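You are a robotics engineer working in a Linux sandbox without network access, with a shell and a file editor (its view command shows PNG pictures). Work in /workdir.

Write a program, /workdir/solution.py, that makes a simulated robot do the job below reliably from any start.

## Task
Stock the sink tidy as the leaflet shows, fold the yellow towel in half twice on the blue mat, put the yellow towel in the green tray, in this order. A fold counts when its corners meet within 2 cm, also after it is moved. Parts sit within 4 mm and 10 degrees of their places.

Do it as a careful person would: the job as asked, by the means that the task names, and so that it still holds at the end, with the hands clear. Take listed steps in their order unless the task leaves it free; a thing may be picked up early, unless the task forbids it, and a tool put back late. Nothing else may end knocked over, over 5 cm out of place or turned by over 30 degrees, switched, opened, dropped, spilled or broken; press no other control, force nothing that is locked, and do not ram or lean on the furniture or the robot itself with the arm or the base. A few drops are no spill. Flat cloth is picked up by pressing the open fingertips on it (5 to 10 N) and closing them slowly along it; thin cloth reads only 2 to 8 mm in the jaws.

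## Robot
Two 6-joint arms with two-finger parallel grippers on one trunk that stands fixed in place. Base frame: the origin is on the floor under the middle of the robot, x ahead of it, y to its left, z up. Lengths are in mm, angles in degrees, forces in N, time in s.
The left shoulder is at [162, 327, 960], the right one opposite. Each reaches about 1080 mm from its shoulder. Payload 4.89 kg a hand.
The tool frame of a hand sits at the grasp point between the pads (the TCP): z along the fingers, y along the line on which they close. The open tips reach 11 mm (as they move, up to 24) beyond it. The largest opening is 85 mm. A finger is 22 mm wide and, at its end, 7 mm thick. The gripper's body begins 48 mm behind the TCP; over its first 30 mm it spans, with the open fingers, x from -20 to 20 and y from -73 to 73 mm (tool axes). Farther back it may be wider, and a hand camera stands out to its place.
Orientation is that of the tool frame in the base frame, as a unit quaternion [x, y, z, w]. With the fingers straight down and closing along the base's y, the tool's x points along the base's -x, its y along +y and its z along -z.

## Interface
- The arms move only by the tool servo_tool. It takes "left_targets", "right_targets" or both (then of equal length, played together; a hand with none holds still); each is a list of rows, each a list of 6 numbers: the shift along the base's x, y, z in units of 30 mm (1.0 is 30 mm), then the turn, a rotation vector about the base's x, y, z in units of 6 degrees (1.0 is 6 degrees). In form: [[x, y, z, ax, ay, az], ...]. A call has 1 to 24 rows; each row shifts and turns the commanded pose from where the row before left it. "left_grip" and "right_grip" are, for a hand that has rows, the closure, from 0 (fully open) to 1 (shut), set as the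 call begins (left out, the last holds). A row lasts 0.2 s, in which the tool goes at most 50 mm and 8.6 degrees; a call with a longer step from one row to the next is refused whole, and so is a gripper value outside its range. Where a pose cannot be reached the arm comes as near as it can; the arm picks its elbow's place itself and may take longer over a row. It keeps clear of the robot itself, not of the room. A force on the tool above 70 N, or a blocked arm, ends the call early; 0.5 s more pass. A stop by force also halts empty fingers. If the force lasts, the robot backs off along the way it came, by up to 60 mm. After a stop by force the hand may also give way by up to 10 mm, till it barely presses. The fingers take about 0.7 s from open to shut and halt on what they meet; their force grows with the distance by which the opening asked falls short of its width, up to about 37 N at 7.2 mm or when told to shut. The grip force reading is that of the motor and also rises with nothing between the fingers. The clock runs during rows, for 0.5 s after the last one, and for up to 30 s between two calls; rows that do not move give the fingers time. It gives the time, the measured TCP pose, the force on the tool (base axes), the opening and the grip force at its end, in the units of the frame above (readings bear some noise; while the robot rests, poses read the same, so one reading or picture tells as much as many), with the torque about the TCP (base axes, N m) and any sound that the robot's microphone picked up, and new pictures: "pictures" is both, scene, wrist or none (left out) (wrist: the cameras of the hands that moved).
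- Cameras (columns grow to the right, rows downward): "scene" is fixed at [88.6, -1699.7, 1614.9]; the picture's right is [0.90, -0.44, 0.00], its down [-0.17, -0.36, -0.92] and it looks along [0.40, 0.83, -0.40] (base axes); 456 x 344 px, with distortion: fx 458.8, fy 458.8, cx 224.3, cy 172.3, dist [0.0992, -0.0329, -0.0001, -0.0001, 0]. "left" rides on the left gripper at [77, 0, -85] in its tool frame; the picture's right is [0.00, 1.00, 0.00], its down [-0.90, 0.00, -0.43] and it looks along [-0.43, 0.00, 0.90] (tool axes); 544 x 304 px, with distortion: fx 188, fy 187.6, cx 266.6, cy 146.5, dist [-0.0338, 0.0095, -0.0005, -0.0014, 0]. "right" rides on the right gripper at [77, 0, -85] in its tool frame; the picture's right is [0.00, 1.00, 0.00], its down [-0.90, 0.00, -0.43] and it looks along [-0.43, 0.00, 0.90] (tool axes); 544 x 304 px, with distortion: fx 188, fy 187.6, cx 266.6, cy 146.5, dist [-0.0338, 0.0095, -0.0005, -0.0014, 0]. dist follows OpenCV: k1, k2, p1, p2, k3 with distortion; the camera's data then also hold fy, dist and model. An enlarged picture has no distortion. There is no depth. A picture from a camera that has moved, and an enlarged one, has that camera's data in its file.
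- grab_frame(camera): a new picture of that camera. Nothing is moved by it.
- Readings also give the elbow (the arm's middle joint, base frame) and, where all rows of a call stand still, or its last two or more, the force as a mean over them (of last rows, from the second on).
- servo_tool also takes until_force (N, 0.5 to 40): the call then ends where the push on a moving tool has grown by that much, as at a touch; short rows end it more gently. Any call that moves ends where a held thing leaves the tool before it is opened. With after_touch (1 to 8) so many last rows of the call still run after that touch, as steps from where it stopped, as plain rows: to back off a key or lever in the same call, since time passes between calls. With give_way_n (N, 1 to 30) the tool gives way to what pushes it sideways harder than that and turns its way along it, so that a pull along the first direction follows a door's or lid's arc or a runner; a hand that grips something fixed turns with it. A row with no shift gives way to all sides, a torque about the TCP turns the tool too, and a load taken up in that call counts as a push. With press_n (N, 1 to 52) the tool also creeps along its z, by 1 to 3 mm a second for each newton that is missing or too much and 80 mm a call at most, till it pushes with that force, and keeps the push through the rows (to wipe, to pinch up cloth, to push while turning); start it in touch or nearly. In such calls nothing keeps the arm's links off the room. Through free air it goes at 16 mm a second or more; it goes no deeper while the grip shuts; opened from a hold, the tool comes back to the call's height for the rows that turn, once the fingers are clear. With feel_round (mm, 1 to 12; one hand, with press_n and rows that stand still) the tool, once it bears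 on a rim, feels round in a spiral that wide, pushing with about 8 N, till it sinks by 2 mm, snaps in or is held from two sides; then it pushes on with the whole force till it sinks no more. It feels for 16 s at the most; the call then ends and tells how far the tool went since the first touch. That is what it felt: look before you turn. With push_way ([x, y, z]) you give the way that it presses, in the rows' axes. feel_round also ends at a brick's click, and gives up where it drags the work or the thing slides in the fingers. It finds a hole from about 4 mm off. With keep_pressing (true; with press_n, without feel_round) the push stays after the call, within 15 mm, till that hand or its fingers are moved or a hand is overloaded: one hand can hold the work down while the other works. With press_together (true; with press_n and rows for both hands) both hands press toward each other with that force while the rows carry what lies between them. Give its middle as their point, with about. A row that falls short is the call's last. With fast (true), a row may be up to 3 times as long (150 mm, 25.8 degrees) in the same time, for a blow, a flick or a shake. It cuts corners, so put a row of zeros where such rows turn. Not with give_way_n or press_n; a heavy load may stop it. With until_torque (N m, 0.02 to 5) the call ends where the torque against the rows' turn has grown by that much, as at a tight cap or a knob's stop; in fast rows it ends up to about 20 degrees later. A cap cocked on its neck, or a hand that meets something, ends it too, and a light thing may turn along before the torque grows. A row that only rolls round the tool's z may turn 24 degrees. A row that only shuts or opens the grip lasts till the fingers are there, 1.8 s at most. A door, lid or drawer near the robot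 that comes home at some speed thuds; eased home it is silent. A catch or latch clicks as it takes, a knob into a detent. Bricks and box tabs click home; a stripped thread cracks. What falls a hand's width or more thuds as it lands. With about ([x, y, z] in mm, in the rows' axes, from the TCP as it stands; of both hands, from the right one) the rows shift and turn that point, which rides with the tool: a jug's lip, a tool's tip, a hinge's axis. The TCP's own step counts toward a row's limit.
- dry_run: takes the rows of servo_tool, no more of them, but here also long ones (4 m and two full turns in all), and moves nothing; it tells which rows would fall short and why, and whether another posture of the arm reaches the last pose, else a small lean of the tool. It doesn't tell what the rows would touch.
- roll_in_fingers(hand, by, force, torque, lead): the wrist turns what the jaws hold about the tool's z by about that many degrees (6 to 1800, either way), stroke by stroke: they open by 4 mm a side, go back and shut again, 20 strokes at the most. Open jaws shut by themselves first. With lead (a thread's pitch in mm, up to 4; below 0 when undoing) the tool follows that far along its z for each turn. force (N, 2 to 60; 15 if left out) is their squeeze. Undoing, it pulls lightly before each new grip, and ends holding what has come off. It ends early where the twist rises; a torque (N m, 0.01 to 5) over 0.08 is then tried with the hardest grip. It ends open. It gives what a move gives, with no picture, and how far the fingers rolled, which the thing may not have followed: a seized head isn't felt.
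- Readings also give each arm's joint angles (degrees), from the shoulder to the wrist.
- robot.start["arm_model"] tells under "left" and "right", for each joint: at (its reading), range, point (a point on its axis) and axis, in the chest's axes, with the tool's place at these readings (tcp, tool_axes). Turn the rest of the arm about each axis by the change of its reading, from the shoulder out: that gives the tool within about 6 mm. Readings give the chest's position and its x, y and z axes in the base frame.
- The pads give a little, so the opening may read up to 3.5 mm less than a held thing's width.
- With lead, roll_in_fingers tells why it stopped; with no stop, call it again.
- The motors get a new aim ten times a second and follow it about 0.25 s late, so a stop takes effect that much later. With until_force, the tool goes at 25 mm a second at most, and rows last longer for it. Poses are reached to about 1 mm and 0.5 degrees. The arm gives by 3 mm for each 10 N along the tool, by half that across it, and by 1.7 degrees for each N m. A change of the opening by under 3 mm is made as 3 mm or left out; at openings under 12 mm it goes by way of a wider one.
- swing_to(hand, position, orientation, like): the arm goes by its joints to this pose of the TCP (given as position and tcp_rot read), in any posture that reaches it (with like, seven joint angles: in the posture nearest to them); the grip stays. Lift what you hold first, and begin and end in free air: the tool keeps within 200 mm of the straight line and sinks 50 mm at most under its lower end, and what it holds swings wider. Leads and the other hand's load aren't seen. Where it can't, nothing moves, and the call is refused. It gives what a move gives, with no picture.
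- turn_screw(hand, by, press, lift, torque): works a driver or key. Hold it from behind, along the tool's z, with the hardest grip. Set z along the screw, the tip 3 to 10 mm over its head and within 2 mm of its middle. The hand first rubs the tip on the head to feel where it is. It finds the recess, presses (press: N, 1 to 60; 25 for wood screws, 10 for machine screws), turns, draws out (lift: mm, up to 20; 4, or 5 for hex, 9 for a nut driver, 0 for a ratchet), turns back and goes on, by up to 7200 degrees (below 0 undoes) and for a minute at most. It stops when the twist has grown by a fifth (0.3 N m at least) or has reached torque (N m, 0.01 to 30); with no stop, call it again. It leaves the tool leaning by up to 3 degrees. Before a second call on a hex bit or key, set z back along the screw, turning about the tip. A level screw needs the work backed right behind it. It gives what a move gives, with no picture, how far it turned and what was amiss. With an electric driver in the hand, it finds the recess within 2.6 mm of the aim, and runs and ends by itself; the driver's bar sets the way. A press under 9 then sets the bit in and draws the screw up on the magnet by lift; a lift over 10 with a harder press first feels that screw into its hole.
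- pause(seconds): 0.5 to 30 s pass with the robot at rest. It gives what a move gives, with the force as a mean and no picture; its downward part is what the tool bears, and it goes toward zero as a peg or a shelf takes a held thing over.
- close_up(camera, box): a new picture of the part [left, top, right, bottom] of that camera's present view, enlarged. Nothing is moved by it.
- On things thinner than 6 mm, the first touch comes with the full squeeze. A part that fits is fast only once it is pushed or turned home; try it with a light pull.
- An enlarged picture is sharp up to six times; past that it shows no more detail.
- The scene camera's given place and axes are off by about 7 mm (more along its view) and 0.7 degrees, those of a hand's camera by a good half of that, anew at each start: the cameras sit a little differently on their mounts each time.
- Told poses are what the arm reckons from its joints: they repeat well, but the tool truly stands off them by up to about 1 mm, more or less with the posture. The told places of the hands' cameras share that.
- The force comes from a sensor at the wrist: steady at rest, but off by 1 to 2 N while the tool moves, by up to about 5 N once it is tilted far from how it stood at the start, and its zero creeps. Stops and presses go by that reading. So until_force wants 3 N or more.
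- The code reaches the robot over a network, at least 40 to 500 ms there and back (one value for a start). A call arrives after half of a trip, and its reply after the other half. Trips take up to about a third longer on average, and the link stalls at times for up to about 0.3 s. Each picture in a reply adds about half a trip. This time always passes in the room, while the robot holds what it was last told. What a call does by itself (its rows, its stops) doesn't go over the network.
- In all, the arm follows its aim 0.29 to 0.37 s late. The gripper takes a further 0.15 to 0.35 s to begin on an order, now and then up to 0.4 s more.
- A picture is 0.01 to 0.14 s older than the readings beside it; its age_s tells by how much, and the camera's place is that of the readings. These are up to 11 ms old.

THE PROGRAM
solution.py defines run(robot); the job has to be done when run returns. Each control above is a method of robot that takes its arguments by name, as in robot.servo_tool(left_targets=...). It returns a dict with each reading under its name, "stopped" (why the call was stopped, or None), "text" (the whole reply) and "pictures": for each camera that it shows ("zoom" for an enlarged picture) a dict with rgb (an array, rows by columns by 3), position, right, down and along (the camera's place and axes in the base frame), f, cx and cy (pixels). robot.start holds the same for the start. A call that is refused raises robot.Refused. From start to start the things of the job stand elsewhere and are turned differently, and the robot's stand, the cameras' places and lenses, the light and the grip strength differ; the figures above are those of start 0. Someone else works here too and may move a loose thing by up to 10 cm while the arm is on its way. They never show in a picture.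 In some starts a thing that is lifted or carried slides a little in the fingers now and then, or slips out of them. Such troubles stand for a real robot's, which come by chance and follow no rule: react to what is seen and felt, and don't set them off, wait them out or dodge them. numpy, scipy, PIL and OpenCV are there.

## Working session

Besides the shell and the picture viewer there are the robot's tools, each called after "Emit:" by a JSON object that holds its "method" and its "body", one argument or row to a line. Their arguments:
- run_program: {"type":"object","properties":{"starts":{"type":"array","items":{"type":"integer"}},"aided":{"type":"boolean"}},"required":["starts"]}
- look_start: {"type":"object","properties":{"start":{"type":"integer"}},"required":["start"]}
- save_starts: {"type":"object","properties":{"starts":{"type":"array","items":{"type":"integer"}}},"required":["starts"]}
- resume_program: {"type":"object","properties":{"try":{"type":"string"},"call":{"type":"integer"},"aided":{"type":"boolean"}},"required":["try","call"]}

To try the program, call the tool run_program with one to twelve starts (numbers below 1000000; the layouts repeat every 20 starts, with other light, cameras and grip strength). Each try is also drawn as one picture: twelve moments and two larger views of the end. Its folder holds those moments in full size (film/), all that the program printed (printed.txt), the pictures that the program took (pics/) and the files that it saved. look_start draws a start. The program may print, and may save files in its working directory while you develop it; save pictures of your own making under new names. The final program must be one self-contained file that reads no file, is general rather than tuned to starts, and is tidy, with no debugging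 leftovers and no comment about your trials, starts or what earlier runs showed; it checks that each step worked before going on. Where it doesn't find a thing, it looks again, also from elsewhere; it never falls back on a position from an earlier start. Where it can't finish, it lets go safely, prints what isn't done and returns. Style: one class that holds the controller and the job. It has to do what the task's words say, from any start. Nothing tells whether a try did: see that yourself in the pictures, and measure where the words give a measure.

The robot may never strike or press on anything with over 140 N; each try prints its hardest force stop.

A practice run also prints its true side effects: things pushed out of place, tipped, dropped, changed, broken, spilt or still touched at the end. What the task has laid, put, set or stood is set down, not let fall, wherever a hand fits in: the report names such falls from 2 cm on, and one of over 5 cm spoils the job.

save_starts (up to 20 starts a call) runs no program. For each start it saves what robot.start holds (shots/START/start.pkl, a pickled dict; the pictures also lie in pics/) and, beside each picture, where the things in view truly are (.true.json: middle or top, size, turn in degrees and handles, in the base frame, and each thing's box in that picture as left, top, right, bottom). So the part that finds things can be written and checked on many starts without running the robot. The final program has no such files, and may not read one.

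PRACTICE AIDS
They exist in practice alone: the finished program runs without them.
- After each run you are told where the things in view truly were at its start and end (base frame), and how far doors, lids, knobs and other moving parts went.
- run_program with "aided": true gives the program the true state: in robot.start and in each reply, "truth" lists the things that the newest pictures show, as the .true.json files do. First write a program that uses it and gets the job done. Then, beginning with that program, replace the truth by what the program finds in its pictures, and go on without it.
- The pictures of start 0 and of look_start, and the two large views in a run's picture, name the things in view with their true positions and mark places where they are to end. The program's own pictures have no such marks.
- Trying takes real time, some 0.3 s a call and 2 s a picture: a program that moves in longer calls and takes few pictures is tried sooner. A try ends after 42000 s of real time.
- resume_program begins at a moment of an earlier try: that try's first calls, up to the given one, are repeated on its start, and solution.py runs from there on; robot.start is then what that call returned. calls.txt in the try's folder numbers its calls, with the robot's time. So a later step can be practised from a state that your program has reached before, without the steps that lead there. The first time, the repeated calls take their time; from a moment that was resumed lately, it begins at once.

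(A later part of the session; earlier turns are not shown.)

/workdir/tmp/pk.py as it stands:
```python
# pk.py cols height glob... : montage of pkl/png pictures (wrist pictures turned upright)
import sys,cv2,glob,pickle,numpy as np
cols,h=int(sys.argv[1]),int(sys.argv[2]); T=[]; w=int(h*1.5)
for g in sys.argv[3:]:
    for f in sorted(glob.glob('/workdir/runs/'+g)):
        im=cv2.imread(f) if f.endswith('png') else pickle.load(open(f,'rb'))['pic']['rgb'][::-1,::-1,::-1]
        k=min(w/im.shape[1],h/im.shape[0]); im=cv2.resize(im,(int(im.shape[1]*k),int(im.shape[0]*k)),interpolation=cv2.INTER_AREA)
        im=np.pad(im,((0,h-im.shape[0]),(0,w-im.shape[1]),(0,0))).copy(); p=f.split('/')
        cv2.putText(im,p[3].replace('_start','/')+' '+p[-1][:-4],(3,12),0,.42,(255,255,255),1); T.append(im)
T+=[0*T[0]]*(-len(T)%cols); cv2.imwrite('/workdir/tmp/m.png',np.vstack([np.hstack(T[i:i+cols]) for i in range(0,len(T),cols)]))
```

```bash
cd /workdir; sed -n 400,550p src/cloth.py
```

```text
        tip = rim[np.argmax(rim.sum(1))]
        runs = [rim[(np.abs(tip[1 - k] - rim[:, 1 - k] - 33) < 19) & (rim[:, k] > tip[k] - 28), k] for k in (0, 1)]
        if min(map(len, runs)) < 12:
            return np.linalg.solve(axes, tip), np.inf
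        corner = np.array([np.median(run) for run in runs])
        flaw = max(np.linalg.norm(corner - tip), *(np.ptp(np.percentile(run, [10, 90])) for run in runs))
        return np.linalg.solve(axes, corner), flaw

    def find_end(self, hand, near, way, side, reach):
        """The towel's corner within reach of a spot, as square_corner gives it, or None."""
        corner, flaw = self.square_corner(self.find_outlines(hand, near, reach + 60)[0], way, side)
        return (corner, flaw) if flaw < np.inf and np.linalg.norm(corner - near) < reach + 5 else None

    def sight_ends(self, ends, way, reach=40):
        """Has each hand's camera find its end {hand: point} of an edge that faces `way`, as find_end does."""
        middle, _, out = self.facing(ends, way)
        return {hand: self.find_end(hand, point, out, self.unit(point - middle), reach) for hand, point in ends.items()}

    def facing(self, ends, way):
        """The middle of an edge, its length, and the way that it faces."""
        across = self.left_of(self.unit(ends["left"] - ends["right"]))
        return sum(ends.values()) / 2, np.linalg.norm(ends["left"] - ends["right"]), across * np.sign(across @ way)

    def find_quad(self, hand, middle, slant=0.0, in_tray=False):
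        """Sights the lying towel from above. Returns its outline, its corners, keyed by (1 for the back or -1,
        1 for the left or -1), and their flaws."""
        for height, reach in ((260, 240), (380, 400)):
            self.look_over(hand, middle, height)
            rim = self.find_outlines(hand, middle, reach, in_tray=in_tray)[0]
            if len(rim) >= 200:
                break
        else:
            raise Trouble("the towel was not found")
        angle = cv2.minAreaRect(rim.astype(np.float32))[2]
        back = self.heading(self.near_turn(angle, self.bearing(self.back) + slant, 90))
        seen = {(i, j): self.square_corner(rim, i * back, j * self.left_of(back)) for i in (1, -1) for j in (1, -1)}
        return rim, *({key: corner[k] for key, corner in seen.items()} for k in (0, 1))

    def check_fold(self, corners, width):
        """Makes sure, by the folded towel's outline and by the white lines of its top layer, that the layers end
        together."""
        corner, left, back = corners[-1, -1], corners[1, 1] - corners[1, -1], corners[1, -1] - corners[-1, -1]
        margins = (self.margin(corner, corner + 0.6 * left, self.unit(back)),
                   self.margin(corner, corner + back, self.unit(left)))
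        if max(*np.abs(margins), abs(np.linalg.norm(left) - width) - 5, abs(np.linalg.norm(back) - HALF - 7) - 8) > 21:
            raise Trouble("the corners of the folded towel do not meet")

    def by_hand(self, left, right):
        """The ends of an edge, the left one first, given to the hands."""
        return dict(zip(HANDS, (left, right) if self.aside @ [-1, 1] > 0 else (right, left)))

    def edge(self, depth, slant=0.0):
        """The ends of a short edge across the lane."""
        half = WIDTH / 2 * self.heading(self.bearing(self.aside) + slant)
        return self.by_hand(self.spot(depth) + half, self.spot(depth) - half)

    def take_edge(self, ends, way, width=0):
        """Pinches the towel near the ends of its edge that faces `way`. Returns a function that gives the hands' poses
        on the mat at another, opposite edge, so wide, and the way that this one faces."""
        def grips(yaws):
            middle, _, out = self.facing(ends, way)
            spots = {hand: point + 5 * out + np.outer(np.arange(18, 50, 4), self.unit(middle - point))
                     for hand, point in ends.items()}
            free = {hand: self.distance(np.c_[row - 24 * out, np.full(8, TABLE + 20)]) for hand, row in spots.items()}
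            return {hand: (row[np.argmax(np.minimum(free[hand], 24))], -out,
                           self.near_turn(self.bearing(out) + 90, yaws[hand], 180)) for hand, row in spots.items()}

        def place(target):
            goal, _, faces = self.facing(target, -out)
            turn = self.near_turn(self.bearing(-faces) - self.bearing(out), 0)
            poses = {}
            for hand, q in now.items():
                side, pitch = (q[:2] - middle) @ self.left_of(out), q[4:] @ self.heading(q[3])
                point = goal + self.left_of(-faces) * (side + np.sign(side) * slack / 2)
                poses[hand] = self.pose(point, TABLE, q[3] + turn, self.heading(q[3] + turn) * pitch)
            return poses, faces

        for _ in range(3):
            yaws = self.hover(grips(dict.fromkeys(HANDS, 0)), HEM, flip=True)
            ends = {hand: end[0] if end else ends[hand] for hand, end in self.sight_ends(ends, way).items()}
            if self.pinch(grips(yaws), HEM):
                (middle, length, out), now = self.facing(ends, way), {hand: self.where(hand) for hand in HANDS}
                slack = np.clip(width - length, 1, 10)
                self.glide({hand: np.r_[q[:2], TABLE, q[3:]] for hand, q in now.items()}, -out, [(5, 50)], step=24)
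                return place
            self.let_go(HANDS, way=way)
        raise Trouble("the towel's edge was not gripped at both ends")

    def land(self, poses, way, inset, lofty=None):
        """Brings the held edge down on the one that faces `way`, lets go and strokes its curl out, over any rim. A hand
        on a lofty pile passes over it without touching, or it would drag the towel along."""
        def clear(hand, ahead, up):
            q = poses[hand] + [*way * ahead, up + 20 * (hand == lofty), 0, 0, 0]
            balls, radii, _ = self.arm(hand, q + np.outer(np.arange(0, 40, 2), [0, 0, 1, 0, 0, 0]), 28)
            return q + [0, 0, 2 * np.argmax((self.distance(balls[:, [0, 4]]) - radii[0]).min(1) > 2), 0, 0, 0], None

        self.glide(poses, way, [(-inset - 8, 27), (-inset, 13)], step=16, rest=1)
        self.jaws(poses, 28)
        stroke = (2 - inset, 13), (-20, 13), (-4, 13), (6, 50), (6, 90)
        self.must(self.follow([{hand: clear(hand, *place) for hand in poses} for place in stroke], step=15, gap=28))

    def draw_up(self, poses, way, length):
        """Hangs the held towel down before the table, and draws it up over the edge till its lower end lies flat
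        at these poses."""
        brink = np.mean([self.depth(q) for q in poses.values()]) - BRINK
        clear = max(self.depth(q) for q in poses.values()) + 70
        self.glide(poses, way, [(clear - 150, 260), (clear - 50, 375), (clear, 380)], step=36, rest=3)
        self.glide(poses, way, [(clear, 290), (clear - 60, 275), (brink - 135, 235), (brink - 220, 160),
                                (brink - 268, 70), (-length, 45)], step=30)

    def shove(self, hand, start, end):
        """Slides the folded towel to the front. One open finger glides on the mat from one point to another, against
        the closed edge; the other hovers over the cloth and keeps it from arching."""
        opening = 70
        wish = self.pose(start - self.back * opening / 2, TABLE - 2, self.bearing(self.aside),
                         -self.back * self.tilt(8, opening))
        first = self.fit({hand: (wish, self.aside)}, opening, True)[hand]
        first[2] += 11 * abs(np.sin(np.radians(first[4:] @ self.aside)))
        last = first + [*(end - start), 0, 0, 0, 0]
        self.travel(hand, first + [0, 0, 50, 0, 0, 0], opening, TABLE + 70)
        self.must(self.move({hand: [first + [0, 0, 12, 0, 0, 0], first]}, step=16))
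        self.must(self.move({hand: [first, first, last]}, step=8, rest=1, press_n=4, push_way=[0, 0, -1]))
        self.must(self.move({hand: [last + [*(4 * self.back), up, 0, 0, 0] for up in (8, 70)]}, step=24))

    def jut_out(self, hand, middle, side, width, jut):
        """Slides the folded towel by its back edge till its front corner on that side juts out so far over the table's
        edge. Returns its corners; those at the front that droop or are unclear are reckoned from the back ones."""
        slant, goal = SLANT, BRINK - jut + HALF - 9
        for attempt in range(8):
            rim, corners, flaws = self.find_quad(hand, middle, slant)
            if not attempt and jut == JUTS[0]:
                self.check_fold(corners, width)
            middle, edge = sum(corners.values()) / 4, corners[1, -side] - corners[1, side]
            slant = self.near_turn(self.bearing(edge) - self.bearing(self.aside), 0, 180)
            for j in (1, -1):
                if flaws[-1, j] > 12 or self.depth(corners[-1, j]) < BRINK:
                    corners[-1, j] = corners[1, j] - HALF * self.heading(self.bearing(self.back) + slant)
            lack = self.depth(corners[-1, side]) - BRINK + jut
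            if lack < 5:
                return corners
            room = self.distance(np.c_[np.linspace(corners[-1, side], corners[1, side], 9), np.zeros(9)]).min()
            turn = np.clip((8 - side * slant) / 20, 0, 1)
            point = corners[1, side] + edge / 2 + turn * ((27 + 14 * (attempt % 4)) * self.unit(edge) - edge / 2)
            way = side * self.aside * np.clip((room - 10) / lack, -0.3, 0.4 * turn) - self.back
            start = rim[np.argmin(np.linalg.norm(rim - point, axis=1))] - 12 * way
            goal -= min(lack, 12) * (attempt > 0)
            self.shove(hand, start, start + way * max(self.depth(start) - goal, 20))
            middle -= lack / 2 * self.back
        raise Trouble("the towel could not be slid to the table's edge")

    def scoop_poses(self, spot, bearing, yaw, opening):
```

```bash
cd /workdir; grep -n "^SHOT\|^QUAD\|^PEEK" runs/084_start540/log.txt | tail -30 | cut -c1-330; ls runs/084_start540 runs/084_start540/pics | tr '\n' ' '
```

```text
190:PEEK taut [[273, 175, 414], [275, -120, 413], [272, -66, 35], [261, 196, 83]] 0.08
193:PEEK lay_forward_hang [[271, 140, 367], [276, -146, 413], [274, -175, 37], [277, 97, 30]] 0.07
203:QUAD flatten [[255, 119, 5], [244, -174, 1], [33, 139, 11], [-6, -144, 7]]
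243:QUAD jut_out [[157, 189, 2], [217, -104, 1], [-45, 146, 7], [17, -143, 3]]
256:SHOT miss [[-10, 128, 41], [15, -140, 2], [25, -136, 21], [33, 75, 12]] [('l', 0, [-12, 0, -4])] 1.4 [-22, 123, 39] t 367.2 call 179
263:QUAD jut_out [[157, 189, 2], [217, -103, 2], [-43, 144, 4], [17, -143, 3]]
274:SHOT scoop [[-22, 137, 36], [15, -140, 2], [25, -136, 21], [34, 93, 14]] [('l', 0, [-2, 0, -19])] 2.2 [-22, 122, 24] t 402.4 call 194
293:PEEK landed [[25, -148, 3], [18, -145, 0], [15, -145, 2], [85, -75, 2]] 0.26
298:QUAD jut_out [[191, 39, 4], [220, -112, 12], [-18, -5, 4], [15, -151, 5]]
307:QUAD jut_out [[172, 16, 4], [164, -138, 8], [-43, 28, 5], [-45, -123, 5]]
317:SHOT miss [[-22, -118, 39], [-26, -110, 40], [-27, -109, 42], [42, -67, 2]] [('r', 0, [-19, 1, -16]), ('r', 1, [-11, -1, -19]), ('r', 2, [-10, 0, -21])] 3.2 [-11, -98, 29] t 477.6 call 229
323:QUAD jut_out [[172, 17, 4], [164, -138, 8], [-45, 28, 3], [-46, -122, 7]]
333:SHOT miss [[-17, -118, 35], [-22, -111, 37], [-23, -110, 39], [42, -67, 2]] [('r', 0, [-19, 0, -9]), ('r', 1, [-12, -1, -14]), ('r', 2, [-11, 0, -16])] 3.2 [-12, -98, 29] t 509.8 call 242
339:QUAD jut_out [[172, 17, 2], [164, -138, 8], [-44, 28, 5], [-43, -122, 5]]
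348:QUAD jut_out [[172, 17, 3], [165, -139, 7], [-43, 28, 2], [-44, -123, 5]]
357:QUAD jut_out [[172, 16, 3], [163, -140, 7], [-43, 29, 2], [-44, -122, 5]]
366:QUAD jut_out [[165, 12, 4], [153, -143, 7], [-50, 30, 4], [-48, -120, 7]]
376:SHOT miss [[-37, -110, 42], [-38, -108, 40], [-39, -106, 42], [31, -68, 2]] [('r', 0, [-10, 1, -21]), ('r', 1, [-8, -1, -20]), ('r', 2, [-6, 0, -22])] 3.2 [-22, -99, 29] t 575.4 call 273
379:PEEK layoff [[-44, -117, -13], [-45, -116, -22], [-45, -114, -19], [30, -68, 2]] 0.25
runs/084_start540: 001_calibratel.pkl 002_surveyl.pkl 003_calibrater.pkl 004_surveyr.pkl 005_surveyl.pkl 006_surveyr.pkl 007_calibratel.pkl 008_overviewl.pkl 009_takel.pkl 010_putl.pkl 011_seatedl.pkl 012_takel.pkl 013_calibratel.pkl 014_overviewl.pkl 015_calibratel.pkl 016_overviewl.pkl 017_takel.pkl 018_putl.pkl 019_seatedl.pkl 020_takel.pkl 021_putl.pkl 022_seatedl.pkl 023_takel.pkl 024_putl.pkl 025_seatedl.pkl 026_takel.pkl 027_putl.pkl 028_seatedl.pkl 029_calibratel.pkl 030_find_brinkl.pkl 031_spread_outl.pkl 032_spread_outl.pkl 033_straddlel.pkl 034_take_firstr.pkl 035_taut.png 036_lay_forward_hang.png 037_find_quadr.pkl 038_take_edgel.pkl 039_take_edger.pkl 040_sight_tailr.pkl 041_sight_taill.pkl 042_sight_tailr.pkl 043_sight_taill.pkl 044_find_quadr.pkl 045_fold_twicer.pkl 046_miss.png 047_find_quadr.pkl 048_fold_twicer.pkl 049_scoop.png 050_fold_twicer.pkl 051_landed.png 052_find_quadr.pkl 053_find_quadr.pkl 054_find_trayr.pkl 055_miss.png 056_find_quadr.pkl 057_find_trayr.pkl 058_miss.png 059_find_quadr.pkl 060_find_quadr.pkl 061_find_quadr.pkl 062_find_quadr.pkl 063_find_trayr.pkl 064_miss.png 065_layoff.png calls.txt film film.png log.txt pics printed.txt solution.py  runs/084_start540/pics: 000_left.json 000_left.png 000_right.json 000_right.png 000_scene.json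 000_scene.png 003_zoom.json 003_zoom.png 004_left.json 004_left.png 006_zoom.json 006_zoom.png 007_right.json 007_right.png 010_left.json 010_left.png 011_right.json 011_right.png 015_zoom.json 015_zoom.png 016_zoom.json 016_zoom.png 019_zoom.json 019_zoom.png 026_zoom.json 026_zoom.png 033_zoom.json 033_zoom.png 036_zoom.json 036_zoom.png 046_zoom.json 046_zoom.png 047_zoom.json 047_zoom.png 063_zoom.json 063_zoom.png 064_zoom.json 064_zoom.png 067_zoom.json 067_zoom.png 073_zoom.json 073_zoom.png 080_zoom.json 080_zoom.png 083_zoom.json 083_zoom.png 089_zoom.json 089_zoom.png 096_zoom.json 096_zoom.png 098_zoom.json 098_zoom.png 104_zoom.json 104_zoom.png 111_zoom.json 111_zoom.png 113_zoom.json 113_zoom.png 119_zoom.json 119_zoom.png 126_zoom.json 126_zoom.png 130_zoom.json 130_zoom.png 131_left.json 131_left.png 133_zoom.json 133_zoom.png 134_zoom.json 134_zoom.png 136_zoom.json 136_zoom.png 141_zoom.json 141_zoom.png 155_zoom.json 155_zoom.png 157_zoom.json 157_zoom.png 165_zoom.json 165_zoom.png 169_zoom.json 169_zoom.png 170_zoom.json 170_zoom.png 188_zoom.json 188_zoom.png 189_zoom.json 189_zoom.png 192_zoom.json 192_zoom.png 193_zoom.json 193_zoom.png 201_zoom.json 201_zoom.png 203_zoom.json 203_zoom.png 214_zoom.json 214_zoom.png 220_zoom.json 220_zoom.png 222_zoom.json 222_zoom.png 231_zoom.json 231_zoom.png 233_zoom.json 233_zoom.png 250_zoom.json 250_zoom.png 253_zoom.json 253_zoom.png 259_zoom.json 259_zoom.png 262_right.json 262_right.png 269_zoom.json 269_zoom.png 274_zoom.json 274_zoom.png 276_right.json 276_right.png 283_zoom.json 283_zoom.png 288_zoom.json 288_zoom.png 294_zoom.json 294_zoom.png 301_zoom.json 301_zoom.png 307_zoom.json 307_zoom.png 309_right.json 309_right.png 317_zoom.json 317_zoom.png 320_scene.json 320_scene.png 
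```

```bash
cd /workdir; sed -n 203,296p runs/084_start540/log.txt | cut -c1-260; python3 tmp/pk.py 3 400 '084_start540/04[0-9]*' '084_start540/051*'
```

```text
QUAD flatten [[255, 119, 5], [244, -174, 1], [33, 139, 11], [-6, -144, 7]]
  mv travel 277.6 {'r': [847, -282, 821, 88, -1, 0]} [('r', [71, 84])] ap 423 err [0.4] gap [31.7, 42.1] 
  mv travel 282.1 {'l': [858, -34, 823, 88, -2, -12]} [('l', [80, 19])] ap 132 err [1.1] gap [41.8, 42.1] 
 pic 038_take_edgel call 138
END take_edge l ([254, 121], 7) [(3, [-7, -5, 12])]
 pic 039_take_edger call 139
END take_edge r ([245, -173], 2) [(2, [0, 0, 0])]
  mv travel 284.4 {'r': [849, -281, 791, 88, -1, 0]} [('r', [48, 112])] ap 129 err [0.5] gap [41.8, 42.1] 
  mv travel 285.7 {'l': [856, -32, 793, 88, -2, -12]} [('l', [94, 18])] ap 129 err [0.5] gap [41.8, 42.1] 
  mv pinch 287.4 {'l': [856, -32, 761, 88, -2, -12], 'r': [849, -281, 759, 88, -1, 0]} [('l', [74, 25]), ('r', [35, 114])] ap 132 err [0.5, 0.9] gap [41.8, 42.1] 
  mv pinch 288.8 {'l': [856, -32, 743, 88, -2, -12], 'r': [849, -281, 741, 88, -1, 0]} [('l', [56, 29]), ('r', [33, 120])] ap 132 err [0.5, 0.6] gap [41.8, 42.1] 
   press 290.3 [[1.2, 1.4, 42.1, 7.4, 0.8], [-1.1, 1.5, 42.5, 9.7, 0.5]]
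   press 291.9 [[1.4, 1.6, 42.1, 8.2, 0.3], [-1.1, 1.6, 42.5, 9.9, 0.5]]
   press 293.4 [[1.2, 1.6, 42.1, 9.5, 0.3], [-1.2, 1.8, 42.8, 10.4, -0.1]]
   press 295.1 [[2.2, 1.7, 29.9, 10.4, 0.5], [0.0, 1.8, 29.2, 8.5, 0.3]]
   press 297.2 [[3.1, 3.4, 16.6, 10.3, 0.8], [0.9, 3.0, 15.5, 9.8, 0.4]]
   press 299.4 [[3.0, 5.4, 2.9, 10.8, 0.8], [1.1, 5.3, 3.2, 10.9, -0.7]]
  mv pinch 301.0 {'l': [839, -33, 747, 88, -6, -12], 'r': [831, -280, 745, 88, -5, 0]} [('l', [53, 27]), ('r', [44, 118])] ap 130 err [3.9, 3.9] gap [2.9, 3.2] 
PINCH (1, 42) {'l': ([219, 94, 2], [88, -6, -12], 2.9), 'r': ([212, -153, 0], [88, -5, 0], 3.2)} t 301.0 call 150
  mv follow 302.5 {'l': [834, -32, 790, 88, -6, -12], 'r': [826, -280, 790, 88, -5, 0]} [('l', [53, 28]), ('r', [38, 117])] ap 131 err [1.7, 1.5] gap [2.9, 2.9] 
LANE [759, -172]
  mv follow 307.2 {'l': [507, -67, 1120, 100, 2, -12], 'r': [550, -312, 1120, 100, 0, 0]} [('l', [92, 27]), ('r', [55, 118])] ap 130 err [0.7, 1.0] gap [2.9, 2.9] 
  mv follow 313.2 {'l': [949, 11, 785, 100, 13, -17], 'r': [993, -234, 785, 100, 12, 3]} [('l', [31, 27]), ('r', [26, 27])] ap 131 err [0.7, 0.5] gap [2.9, 2.9] 
  mv follow 317.3 {'l': [689, -35, 817, 100, 2, -12], 'r': [733, -280, 817, 100, 0, 0]} [('l', [31, 21]), ('r', [26, 27])] ap 132 err [0.7, 0.4] gap [2.9, 2.9] 
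 pic 040_sight_tailr call 155
 pic 041_sight_taill call 156
TAIL {'r': [6, -141], 'l': [-50, 143]} 1.7 ahead [10, 4] [[-41, 152, -9], [8, -140, 6]]
  mv follow 322.1 {'l': [957, 12, 785, 100, 13, -17], 'r': [1000, -233, 785, 100, 12, 3]} [('l', [27, 21]), ('r', [19, 19])] ap 132 err [0.7, 0.5] gap [2.9, 2.9] 
  mv follow 326.2 {'l': [689, -35, 817, 100, 2, -12], 'r': [733, -280, 817, 100, 0, 0]} [('l', [26, 21]), ('r', [19, 19])] ap 132 err [0.7, 0.6] gap [2.9, 2.9] 
 pic 042_sight_tailr call 159
 pic 043_sight_taill call 160
TAIL {'r': [14, -140], 'l': [-42, 145]} 1.7 ahead [1, -4] [[-34, 153, -3], [16, -139, 6]]
  mv follow 328.5 {'l': [651, -39, 795, 101, 2, -12], 'r': [703, -282, 795, 101, 0, 0]} [('l', [97, 150]), ('r', [101, 222])] ap 132 err [0.8, 0.4] gap [2.9, 2.9] 
  mv follow 330.7 {'l': [611, -47, 753, 101, 2, -12], 'r': [663, -289, 753, 101, 0, 0]} [('l', [66, 144]), ('r', [68, 220])] ap 131 err [1.0, 0.6] gap [2.9, 2.9] 
  jaws 28 [(27.7, 0.2), (28.1, 0.1)]
  mv follow 335.6 {'l': [571, -54, 830, 101, 2, -12], 'r': [624, -297, 830, 101, 0, 0]} [('l', [66, 138]), ('r', [68, 217])] ap 132 err [1.1, 0.7] gap [27.7, 28.1] 
  mv travel 339.4 {'l': [430, 470, 1090, 0, 0, 0]} [('l', [142, 137])] ap 131 err [1.4] gap [27.7, 28.1] 
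  mv travel 341.6 {'r': [679, -174, 1000, 90, 0, 0]} [('r', [127, 185])] ap 397 err [0.3] gap [27.7, 85.3] 
 pic 044_find_quadr call 167
SHEET find_quad [[-41, 151, -7], [15, -140, 2], [26, -136, 21], [-41, 137, -5]] 0.51 d12,d03 22 14 spread 296 t 341.6 call 167
QUAD jut_out [[157, 189, 2], [217, -104, 1], [-45, 146, 7], [17, -143, 3]]
  mv travel 345.2 {'r': [761, -8, 821, 12, 0, -2]} [('r', [62, 101])] ap 385 err [0.7] gap [27.7, 50.4] 
 pic 045_fold_twicer call 169
END fold_twice r ([156, 190], 1) []
  mv travel 349.5 {'r': [430, -470, 1090, 0, 0, 0]} [('r', [62, 101])] ap 333 err [1.2] gap [27.7, 50.4] 
  mv travel 353.5 {'l': [575, -28, 809, 12, 10, -51]} [('l', [60, 349])] ap 333 err [0.7] gap [56.9, 50.4] 
  mv scoop 356.2 {'l': [590, -63, 729, 12, 10, -51]} [('l', [-13, 343])] ap 410 err [0.7] gap [56.9, 50.4] 
  mv scoop 358.8 {'l': [600, -63, 766, 12, 10, -51]} [('l', [-14, 342])] ap 408 err [0.6] gap [56.9, 50.4] 
  mv scoop 360.5 {'l': [599, -57, 766, 12, 10, -51]} [('l', [21, 341])] ap 410 err [0.5] gap [37.4, 50.4] 
  mv scoop 362.2 {'l': [598, -50, 766, 12, 10, -51]} [('l', [25, 347])] ap 411 err [0.6] gap [18.7, 50.4] 
  mv scoop 363.7 {'l': [598, -50, 766, 12, 10, -51]} [('l', [29, 352])] ap 414 err [0.4] gap [11.5, 50.4] 
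  mv scoop 365.6 {'l': [598, -50, 780, 12, 10, -51]} [('l', [25, 352])] ap 414 err [0.4] gap [18.7, 50.4] 
  mv scoop 367.2 {'l': [598, -50, 780, 12, 10, -51]} [('l', [43, 354])] ap 414 err [0.4] gap [1.4, 50.4] 
SHOT miss [[-10, 128, 41], [15, -140, 2], [25, -136, 21], [33, 75, 12]] [('l', 0, [-12, 0, -4])] 1.4 [-22, 123, 39] t 367.2 call 179
  jaws 56 [(56.2, 0.1)]
  mv back_out 373.0 {'l': [571, -14, 823, 12, 11, -51]} [('l', [0, 355])] ap 413 err [0.1] gap [56.2, 50.4] 
  mv travel 376.8 {'l': [430, 470, 1090, 0, 0, 0]} [('l', [74, 349])] ap 333 err [0.6] gap [56.2, 50.4] 
  mv travel 380.3 {'r': [679, -174, 1000, 90, 0, 0]} [('r', [293, 185])] ap 333 err [1.0] gap [56.2, 85.3] 
 pic 047_find_quadr call 184
SHEET find_quad [[-37, 146, 7], [15, -140, 2], [25, -136, 21], [32, 94, 14]] 0.51 d12,d03 22 87 spread 291 t 380.3 call 184
QUAD jut_out [[157, 189, 2], [217, -103, 2], [-43, 144, 4], [17, -143, 3]]
  mv travel 383.9 {'r': [761, -8, 821, 12, 0, -2]} [('r', [61, 101])] ap 385 err [0.4] gap [56.2, 50.4] 
 pic 048_fold_twicer call 186
END fold_twice r ([156, 190], 1) []
  mv travel 388.2 {'r': [430, -470, 1090, 0, 0, 0]} [('r', [61, 101])] ap 332 err [0.7] gap [56.2, 50.4] 
  mv travel 392.2 {'l': [575, -29, 809, 12, 11, -51]} [('l', [60, 350])] ap 332 err [0.6] gap [56.2, 50.4] 
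  mv scoop 394.9 {'l': [590, -64, 729, 12, 11, -51]} [('l', [-13, 343])] ap 409 err [0.6] gap [56.2, 50.4] 
  mv scoop 397.4 {'l': [601, -64, 766, 12, 11, -51]} [('l', [-13, 341])] ap 408 err [0.6] gap [56.2, 50.4] 
  mv scoop 399.1 {'l': [599, -57, 766, 12, 11, -51]} [('l', [21, 342])] ap 409 err [0.8] gap [37.1, 50.4] 
  mv scoop 400.9 {'l': [598, -50, 766, 12, 11, -51]} [('l', [25, 346])] ap 411 err [0.6] gap [19.1, 50.4] 
  mv scoop 402.4 {'l': [598, -50, 766, 12, 11, -51]} [('l', [29, 352])] ap 414 err [0.8] gap [2.2, 50.4] 
SHOT scoop [[-22, 137, 36], [15, -140, 2], [25, -136, 21], [34, 93, 14]] [('l', 0, [-2, 0, -19])] 2.2 [-22, 122, 24] t 402.4 call 194
  mv travel 406.8 {'r': [760, -6, 821, 12, 0, -2]} [('r', [60, 100])] ap 85 err [0.3] gap [2.2, 50.4] 
 pic 050_fold_twicer call 196
END fold_twice r ([156, 191], 1) []
  mv travel 408.5 {'r': [760, -6, 791, 12, 0, -2]} [('r', [44, 99])] ap 65 err [0.2] gap [2.2, 50.4] 
  mv pinch 410.2 {'r': [760, -6, 759, 12, 0, -2]} [('r', [35, 105])] ap 52 err [0.6] gap [2.2, 50.4] 
  mv pinch 411.5 {'r': [760, -6, 741, 12, 0, -2]} [('r', [29, 108])] ap 47 err [0.7] gap [2.2, 50.4] 
   press 413.1 [[-2.1, 2.2, 50.4, 7.0, -0.9]]
   press 414.6 [[-2.3, 1.7, 50.8, 10.7, 0.3]]
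   press 416.3 [[-0.6, 2.2, 39.6, 11.6, -0.1]]
   press 418.1 [[0.3, 2.8, 28.4, 9.8, 0.4]]
   press 420.2 [[1.2, 4.8, 16.6, 9.2, 0.3]]
   press 422.4 [[1.2, 6.8, 7.9, 10.0, 0.8]]
  mv pinch 423.9 {'r': [764, -26, 745, 12, 1, -7]} [('r', [50, 110])] ap 54 err [4.0] gap [2.2, 7.9] 
PINCH (2, 50) {'r': ([145, 145, 0], [12, 2, -7], 7.9)} t 423.9 call 206
  mv follow 428.5 {'l': [631, -244, 797, 11, 0, 0], 'r': [800, -198, 797, 11, -11, -3]} [('l', [22, 45]), ('r', [43, 41])] ap 22 err [0.5, 1.1] gap [2.2, 7.6] 
  mv follow 430.8 {'l': [639, -288, 753, 11, 3, -3], 'r': [809, -240, 753, 11, -12, -3]} [('l', [66, 29]), ('r', [66, 88])] ap 22 err [2.2, 0.7] gap [2.2, 7.6] 
  jaws 28 [(28.1, 0.1), (27.7, 0.0)]
  mv follow 437.1 {'l': [648, -335, 850, 11, 10, -13], 'r': [819, -287, 830, 11, -4, -1]} [('l', [66, 18]), ('r', [37, 97])] ap 24 err [2.9, 0.9] gap [28.1, 27.7] 
PEEK landed [[25, -148, 3], [18, -145, 0], [15, -145, 2], [85, -75, 2]] 0.26
  mv travel 442.5 {'l': [430, 470, 1090, 0, 0, 0]} [('l', [109, 31])] ap 26 err [1.6] gap [28.1, 27.7] 
  mv travel 445.7 {'r': [709, -244, 1000, 90, 0, 0]} [('r', [69, 126])] ap 422 err [1.4] gap [28.1, 85.0] 
 pic 052_find_quadr call 214
```

View /workdir/tmp/m.png

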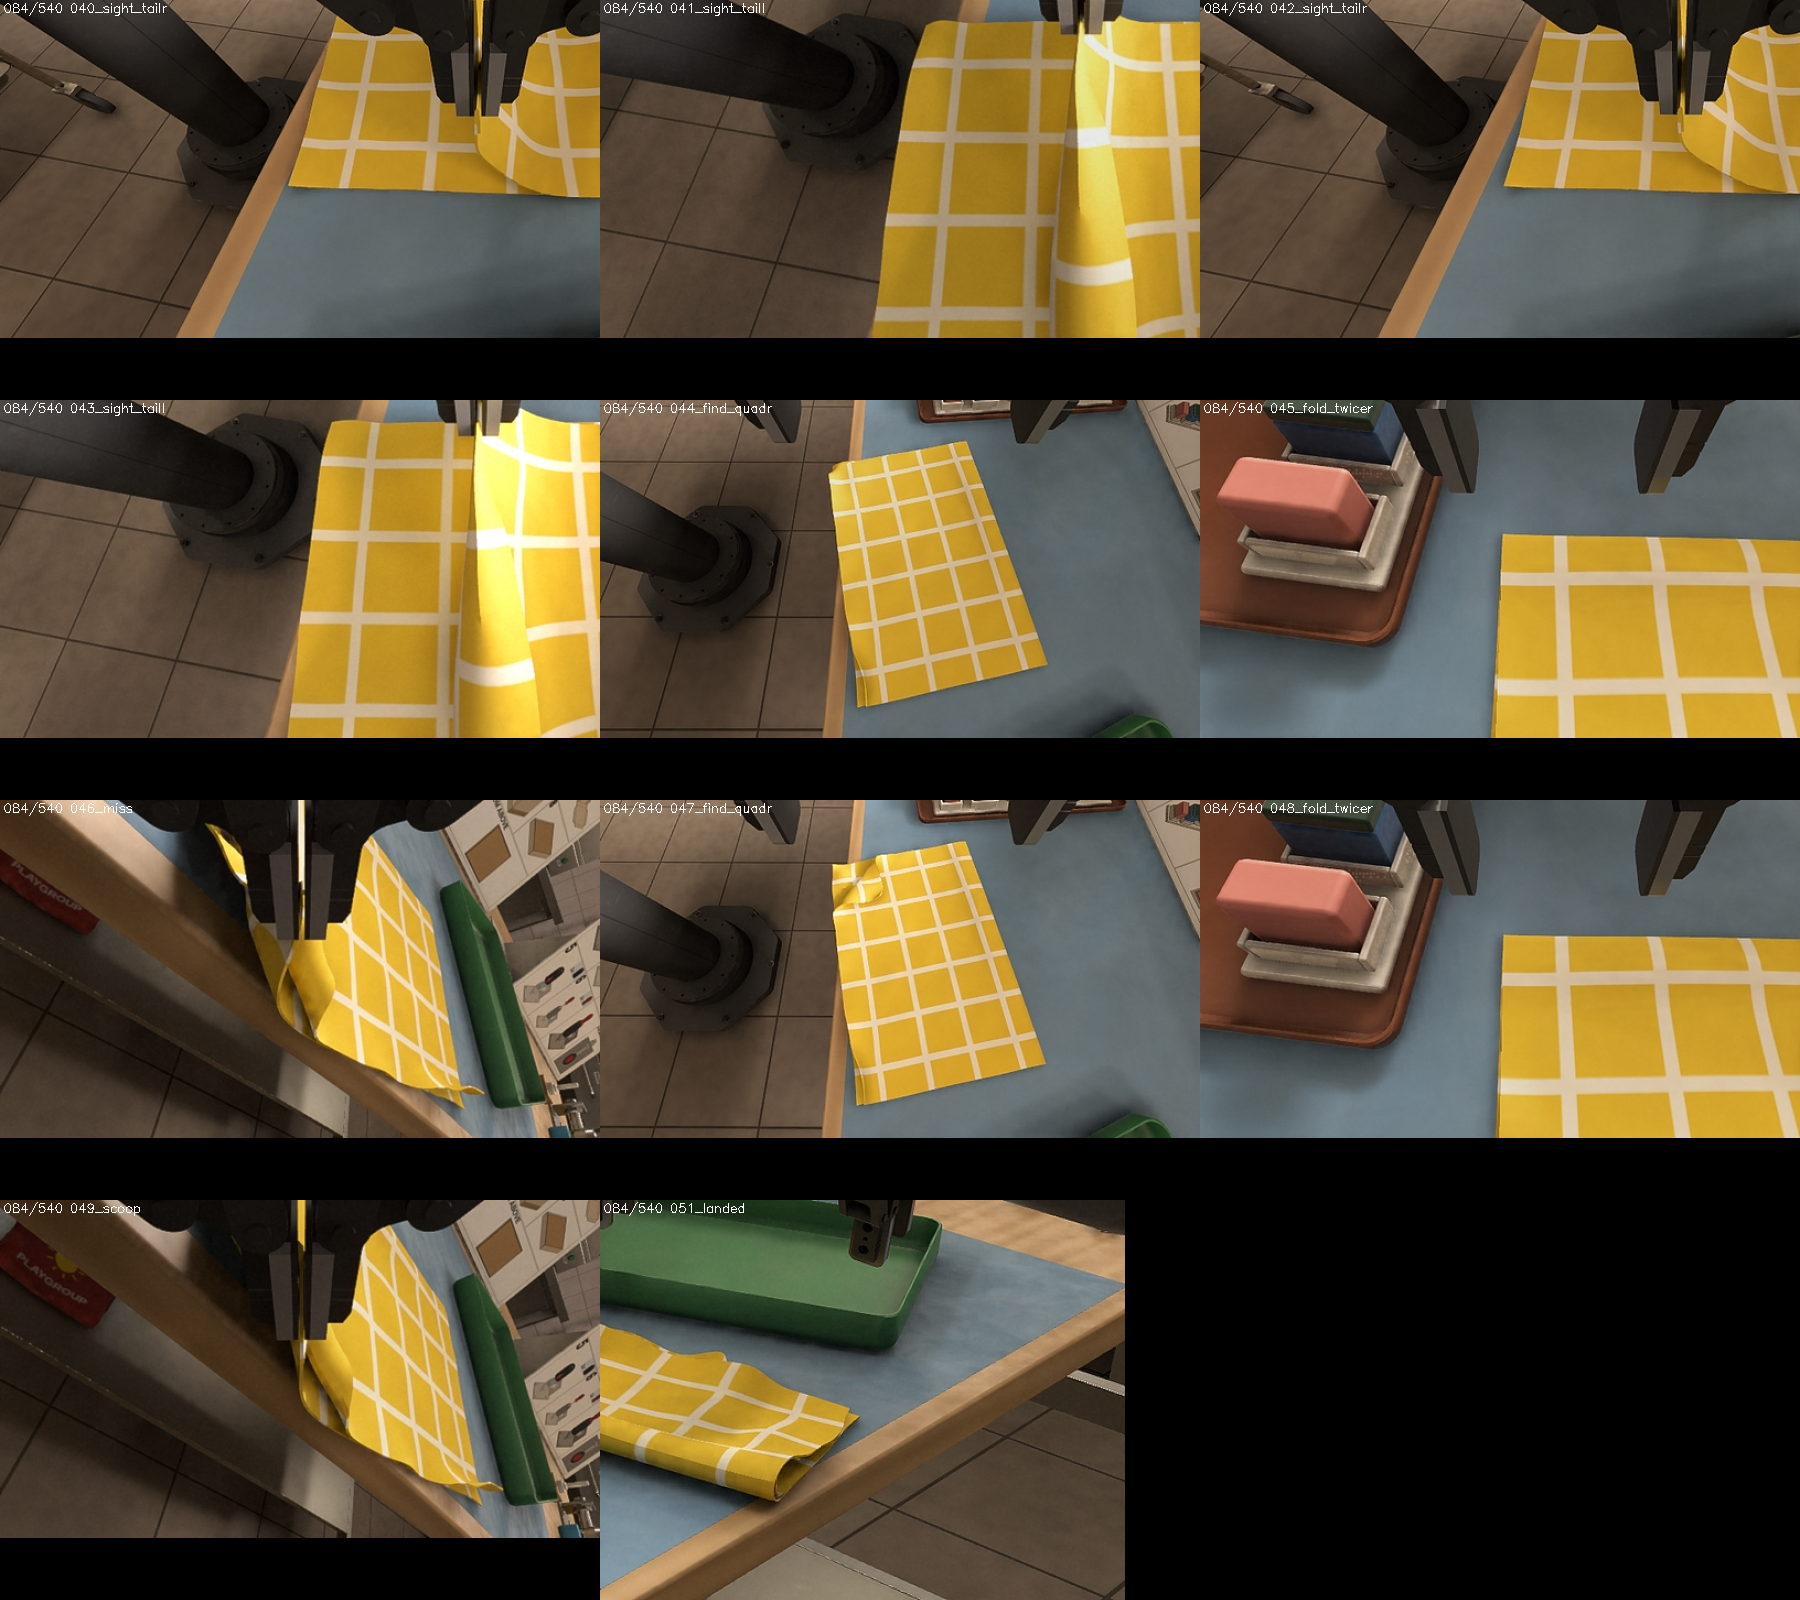

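```bash
cd /workdir; grep -n "^SHOT\|^QUAD\|^PEEK\|^SHEET\|mv shove.*738\|mv shove.*739" runs/084_start535/log.txt | tail -32 | cut -c1-250; echo; grep -n "^SHOT\|^QUAD\|^PEEK\|^SHEET" runs/084_start551/log.txt | tail -14 | cut -c1-250; echo; for d in runs/083_* runs/084_*; do echo $d $(grep -c "^SHOT miss" $d/log.txt) $(grep "mv scoop" $d/log.txt | grep -c " 78[0-9],"); done | tr '\n' ';'
```

```text
276:  mv shove 431.9 {'r': [804, -142, 738, -90, -6, 0]} [('r', [5, 98])] ap 430 err [0.7] gap [28.0, 70.4] 
278:  mv shove 435.3 {'r': [742, -124, 738, -90, -6, 0]} [('r', [3, 104])] ap 422 err [2.8] gap [28.0, 70.8] 
282:SHEET find_quad [[-4, -159, 9], [2, -149, 0], [-1, -153, 2], [-3, -161, 8]] 0.27 d12,d03 5 2 spread 15 t 439.4 call 198
283:QUAD jut_out [[168, 26, 2], [200, -122, 6], [-40, -18, 4], [-8, -165, 3]]
285:  mv shove 444.4 {'r': [789, -122, 738, -90, -6, 0]} [('r', [18, 104])] ap 425 err [0.7] gap [28.0, 70.4] 
287:  mv shove 447.6 {'r': [730, -105, 738, -90, -6, 0]} [('r', [18, 111])] ap 415 err [2.1] gap [28.0, 71.2] 
291:SHEET find_quad [[-11, -160, 9], [-6, -149, 0], [-9, -154, 2], [-10, -162, 8]] 0.27 d12,d03 6 2 spread 16 t 451.6 call 204
292:QUAD jut_out [[152, 33, 2], [190, -114, 6], [-54, -20, 3], [-17, -166, 3]]
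294:  mv shove 456.7 {'r': [774, -101, 738, -90, -6, 0]} [('r', [38, 111])] ap 418 err [0.5] gap [28.0, 70.4] 
296:  mv shove 459.9 {'r': [718, -84, 738, -90, -6, 0]} [('r', [38, 115])] ap 408 err [1.9] gap [28.0, 70.8] 
300:SHEET find_quad [[-17, -163, 9], [-12, -152, 0], [-15, -157, 2], [-16, -165, 8]] 0.27 d12,d03 6 2 spread 16 t 464.0 call 210
301:QUAD jut_out [[129, 43, 2], [180, -100, 5], [-70, -26, 3], [-22, -169, 2]]
303:  mv shove 468.9 {'r': [756, -68, 738, -90, -6, 0]} [('r', [49, 115])] ap 408 err [0.6] gap [28.0, 70.4] 
305:  mv shove 471.9 {'r': [706, -79, 738, -90, -6, 0]} [('r', [49, 120])] ap 406 err [1.9] gap [28.0, 70.8] 
309:SHEET find_quad [[-21, -164, 9], [-16, -153, 0], [-19, -158, 1], [-20, -166, 8]] 0.27 d12,d03 6 2 spread 16 t 476.0 call 216
310:QUAD jut_out [[126, 42, 2], [178, -100, 6], [-71, -26, 2], [-26, -170, 3]]
312:  mv shove 481.0 {'r': [767, -108, 738, -90, -6, 0]} [('r', [32, 120])] ap 419 err [0.8] gap [28.0, 70.4] 
314:  mv shove 484.6 {'r': [694, -126, 738, -90, -6, 0]} [('r', [32, 125])] ap 417 err [2.0] gap [28.0, 70.8] 
318:SHEET find_quad [[-46, -146, -32], [-32, -138, -31], [-36, -143, -32], [-45, -148, -31]] 0.23 d12,d03 6 2 spread 16 t 488.6 call 222
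319:QUAD jut_out [[112, 32, 3], [141, -116, 10], [-44, 6, 10], [-29, -148, 3]]
329:SHOT miss [[-62, -122, 45], [-37, -138, -29], [-42, -143, -29], [-35, -141, 29]] [('r', 0, [-6, 1, -29]), ('r', 3, [20, 2, -3])] 3.2 [-38, -120, 28] t 512.1 call 232
334:SHEET find_quad [[-55, -137, -31], [-31, -138, -32], [-34, -143, -33], [-41, -149, -34]] 0.23 d12,d03 6 19 spread 24 t 526.1 call 237
335:QUAD jut_out [[113, 32, 4], [141, -117, 11], [-41, 9, 8], [-30, -146, 10]]
345:SHOT miss [[-39, -126, 30], [-36, -138, -31], [-40, -144, -31], [-46, -147, -33]] [('r', 0, [6, 1, -3])] 2.4 [-38, -119, 29] t 549.2 call 247
350:SHEET find_quad [[-45, -142, -34], [-32, -138, -32], [-37, -144, -32], [-43, -148, -34]] 0.23 d12,d03 8 6 spread 15 t 563.3 call 252
351:QUAD jut_out [[112, 32, 4], [140, -117, 11], [-40, 9, 8], [-30, -145, 4]]
361:SHOT scoop [[-40, -133, 31], [-41, -138, -28], [-45, -144, -28], [-32, -137, 27]] [('r', 0, [13, 1, -6]), ('r', 3, [19, 0, 2])] 4.0 [-39, -119, 28] t 586.3 call 262
364:PEEK put_in_tray_hang [[397, -260, 259], [352, -190, 0], [358, -209, 9], [402, -268, 258]] 0.13
367:PEEK put_in_tray_down [[178, -314, 46], [315, -177, 0], [369, -213, 0], [183, -322, 45]] 0.34
373:SHEET find_quad [[167, -303, 4], [315, -177, 0], [369, -213, 0], [168, -309, 4]] 0.34 d12,d03 65 6 spread 222 t 610.1 call 271
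374:QUAD put_in_tray [[420, -260, 99], [329, -401, 2], [270, -178, 99], [159, -309, 5]]
375:PEEK layoff [[167, -303, 4], [315, -177, 0], [369, -213, 0], [168, -309, 4]] 0.34

256:SHOT scoop [[-40, 132, 39], [10, -145, 4], [10, -147, 10], [-42, 131, 40]] [('l', 0, [4, 0, -24]), ('l', 3, [6, -1, -24])] 2.8 [-32, 115, 25] t 329.8 call 178
277:PEEK landed [[12, -148, 30], [8, -144, 1], [6, -146, 3], [9, -148, 28]] 0.26
283:SHEET find_quad [[12, -148, 30], [8, -144, 1], [6, -146, 3], [9, -148, 28]] 0.26 d12,d03 3 4 spread 30 t 372.7 call 201
284:QUAD jut_out [[196, 8, 3], [205, -158, 14], [-20, -14, 3], [0, -165, 4]]
294:SHEET find_quad [[-39, -136, 5], [-35, -126, -4], [-38, -128, -3], [-36, -142, 7]] 0.27 d12,d03 4 7 spread 19 t 384.6 call 208
295:QUAD jut_out [[156, 22, 3], [157, -142, 19], [-61, 7, 5], [-43, -146, 5]]
307:SHOT miss [[-26, -131, 35], [-35, -126, 6], [-26, -123, 32], [-26, -139, 34]] [('r', 0, [-18, 1, -10]), ('r', 1, [-11, -27, 1]), ('r', 2, [-10, -1, -7]), ('r', 3, [-26, -1, -10])] 3.2 [-21, -112, 28] t 401.8 call 218
314:SHEET find_quad [[-39, -135, 3], [-36, -126, -5], [-38, -128, -4], [-37, -142, 6]] 0.27 d12,d03 3 8 spread 19 t 410.2 call 223
315:QUAD jut_out [[156, 22, 3], [155, -143, 20], [-63, 6, 6], [-41, -147, 4]]
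327:SHOT miss [[-28, -131, 36], [-36, -126, 5], [-27, -123, 32], [-27, -140, 35]] [('r', 0, [-20, 0, -11]), ('r', 1, [-14, -28, 3]), ('r', 2, [-12, -1, -6]), ('r', 3, [-29, -1, -10])] 3.2 [-23, -110, 29] t 427.7 call 233
334:SHEET find_quad [[-40, -135, 3], [-36, -126, -5], [-38, -128, -4], [-38, -143, 6]] 0.27 d12,d03 3 9 spread 20 t 435.8 call 238
335:QUAD jut_out [[156, 22, 2], [155, -144, 20], [-63, 5, 6], [-42, -147, 3]]
347:SHOT miss [[-28, -132, 35], [-36, -126, 4], [-26, -124, 31], [-27, -141, 34]] [('r', 0, [-19, 1, -10]), ('r', 1, [-12, -28, 3]), ('r', 2, [-12, -1, -5]), ('r', 3, [-28, 0, -10])] 3.2 [-23, -112, 28] t 453.2 call 248
350:PEEK layoff [[-40, -135, 2], [-36, -126, -5], [-38, -128, -4], [-38, -144, 5]] 0.27

runs/083_start512 0 0;runs/083_start513 0 0;runs/083_start514 0 0;runs/083_start515 0 0;runs/083_start516 0 0;runs/083_start517 0 0;runs/083_start518 0 0;runs/083_start519 0 0;runs/083_start522 0 0;runs/083_start523 0 0;runs/083_start527 0 0;runs/083_start529 0 0;runs/084_start532 0 0;runs/084_start533 0 0;runs/084_start535 2 0;runs/084_start536 0 0;runs/084_start538 0 0;runs/084_start540 4 2;runs/084_start541 0 0;runs/084_start542 1 2;runs/084_start545 0 0;runs/084_start546 0 0;runs/084_start549 0 0;runs/084_start551 3 0;
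```

```bash
cd /workdir; grep -h "^SHOT" runs/083_*/log.txt runs/084_*/log.txt | grep "('r', 0\|('r', 1\|('r', 2" | sed 's/^SHOT \([a-z]*\) \[\[.*\]\] \[(/\1 [(/' | cut -c1-170 | awk 'length>70' | head -50
```

```text
scoop [('r', 0, [-21, 1, -24]), ('r', 1, [-27, -3, -16]), ('r', 2, [-27, -2, -19]), ('r', 3, [-24, 0, -22])] 3.9 [-12, -97, 29] t 402.9 call 222
scoop [('r', 0, [-19, 2, -19]), ('r', 1, [-27, -4, -10]), ('r', 2, [-27, -2, -16]), ('r', 3, [-26, 1, -17])] 4.4 [-12, -94, 29] t 494.6 call 270
scoop [('r', 0, [-18, 2, -24]), ('r', 1, [-18, -1, -18]), ('r', 2, [-20, -1, -21]), ('r', 3, [-20, 1, -24])] 4.1 [-11, -106, 29] t 464.7 call 219
scoop [('r', 0, [15, 0, -22]), ('r', 1, [7, 1, -16]), ('r', 2, [10, 1, -17]), ('r', 3, [22, 0, -20])] 3.9 [-17, -111, 29] t 638.6 call 306
scoop [('r', 0, [-15, 1, -20]), ('r', 1, [0, -1, -17]), ('r', 2, [-4, 0, -19]), ('r', 3, [-18, 0, -23])] 3.6 [-16, -115, 29] t 392.4 call 215
scoop [('r', 0, [-27, 2, -9]), ('r', 1, [-19, -1, -6]), ('r', 2, [-20, -1, -9]), ('r', 3, [-31, 1, -7])] 4.0 [-25, -120, 28] t 401.7 call 220
scoop [('r', 0, [4, 1, -23]), ('r', 3, [8, -1, -21])] 2.8 [-29, 125, 25] t 333.4 call 185
scoop [('r', 0, [-14, 1, -14]), ('r', 1, [-10, -1, -8]), ('r', 2, [-12, 0, -16]), ('r', 3, [-18, 1, -15])] 4.1 [-17, -114, 28] t 397.1 call 220
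scoop [('r', 0, [-24, 2, -19]), ('r', 1, [-22, -1, -15]), ('r', 2, [-23, 0, -17]), ('r', 3, [-26, 1, -17])] 3.9 [-10, -96, 29] t 516.2 call 245
scoop [('r', 0, [-18, 2, -26]), ('r', 1, [-27, -1, -18]), ('r', 2, [-26, -1, -21]), ('r', 3, [-23, 1, -21])] 4.4 [-13, -91, 29] t 422.8 call 219
scoop [('r', 0, [3, 0, -22]), ('r', 3, [1, 1, -18])] 2.9 [-23, 123, 24] t 323.9 call 174
scoop [('r', 0, [-21, 1, -16]), ('r', 1, [-12, -2, -17]), ('r', 2, [-16, -1, -21]), ('r', 3, [-25, 1, -15])] 4.0 [-12, -107, 29] t 394.8 call 210
scoop [('r', 0, [-21, 1, -16]), ('r', 1, [-19, -2, -8]), ('r', 2, [-20, -1, -13]), ('r', 3, [-24, 0, -17])] 4.0 [-13, -105, 28] t 651.7 call 286
scoop [('r', 0, [-25, 2, -17]), ('r', 1, [-32, -8, -11]), ('r', 2, [-35, -1, -13]), ('r', 3, [-28, 0, -17])] 4.0 [-11, -85, 28] t 418.4 call 210
scoop [('r', 0, [-23, 1, -20]), ('r', 1, [-16, -1, -12]), ('r', 2, [-15, -1, -18]), ('r', 3, [-27, 0, -15])] 3.9 [-8, -109, 29] t 541.6 call 236
scoop [('r', 0, [-21, 0, -18]), ('r', 1, [-18, -2, -14]), ('r', 2, [-19, -1, -16]), ('r', 3, [-25, 0, -19])] 4.1 [-14, -107, 30] t 391.7 call 215
miss [('r', 0, [-6, 1, -29]), ('r', 3, [20, 2, -3])] 3.2 [-38, -120, 28] t 512.1 call 232
scoop [('r', 0, [13, 1, -6]), ('r', 3, [19, 0, 2])] 4.0 [-39, -119, 28] t 586.3 call 262
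scoop [('r', 0, [-19, 1, -19]), ('r', 1, [-19, -1, -12]), ('r', 2, [-17, 0, -16]), ('r', 3, [-23, 1, -19])] 3.8 [-14, -107, 29] t 580.6 call 290
scoop [('r', 0, [3, 1, -21]), ('r', 3, [7, 0, -17])] 2.9 [-30, 124, 25] t 544.7 call 277
scoop [('r', 0, [-18, 1, -16]), ('r', 1, [-19, -1, -10]), ('r', 2, [-23, -1, -15]), ('r', 3, [-22, 0, -15])] 3.8 [-17, -113, 29] t 618.7 call 313
miss [('r', 0, [-19, 1, -16]), ('r', 1, [-11, -1, -19]), ('r', 2, [-10, 0, -21])] 3.2 [-11, -98, 29] t 477.6 call 229
miss [('r', 0, [-19, 0, -9]), ('r', 1, [-12, -1, -14]), ('r', 2, [-11, 0, -16])] 3.2 [-12, -98, 29] t 509.8 call 242
miss [('r', 0, [-10, 1, -21]), ('r', 1, [-8, -1, -20]), ('r', 2, [-6, 0, -22])] 3.2 [-22, -99, 29] t 575.4 call 273
scoop [('r', 0, [-20, 3, -21]), ('r', 1, [-24, -1, -18]), ('r', 2, [-25, 0, -18]), ('r', 3, [-24, 1, -15])] 4.0 [-8, -92, 29] t 468.2 call 245
scoop [('r', 0, [-21, 2, -13]), ('r', 1, [-17, -1, -13]), ('r', 2, [-20, 0, -15]), ('r', 3, [-24, 2, -18])] 4.1 [-21, -103, 29] t 486.1 call 239
scoop [('r', 0, [-22, 1, -19]), ('r', 1, [-16, -1, -7]), ('r', 2, [-17, -1, -14]), ('r', 3, [-24, 0, -21])] 4.1 [-11, -120, 29] t 405.2 call 211
scoop [('r', 0, [-8, 0, -22]), ('r', 3, [-12, 0, -20])] 2.8 [-23, 121, 24] t 472.7 call 213
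scoop [('r', 0, [-20, 1, -21]), ('r', 1, [-17, -2, -15]), ('r', 2, [-19, -1, -19]), ('r', 3, [-23, 0, -21])] 4.5 [-12, -110, 28] t 547.6 call 249
scoop [('r', 0, [-18, 1, -18]), ('r', 1, [-14, -1, -10]), ('r', 2, [-14, 0, -15]), ('r', 3, [-24, 0, -15])] 4.0 [-12, -106, 29] t 616.4 call 279
miss [('r', 0, [-18, 1, -10]), ('r', 1, [-11, -27, 1]), ('r', 2, [-10, -1, -7]), ('r', 3, [-26, -1, -10])] 3.2 [-21, -112, 28] t 401.8 call 218
miss [('r', 0, [-20, 0, -11]), ('r', 1, [-14, -28, 3]), ('r', 2, [-12, -1, -6]), ('r', 3, [-29, -1, -10])] 3.2 [-23, -110, 29] t 427.7 call 233
miss [('r', 0, [-19, 1, -10]), ('r', 1, [-12, -28, 3]), ('r', 2, [-12, -1, -5]), ('r', 3, [-28, 0, -10])] 3.2 [-23, -112, 28] t 453.2 call 248
```

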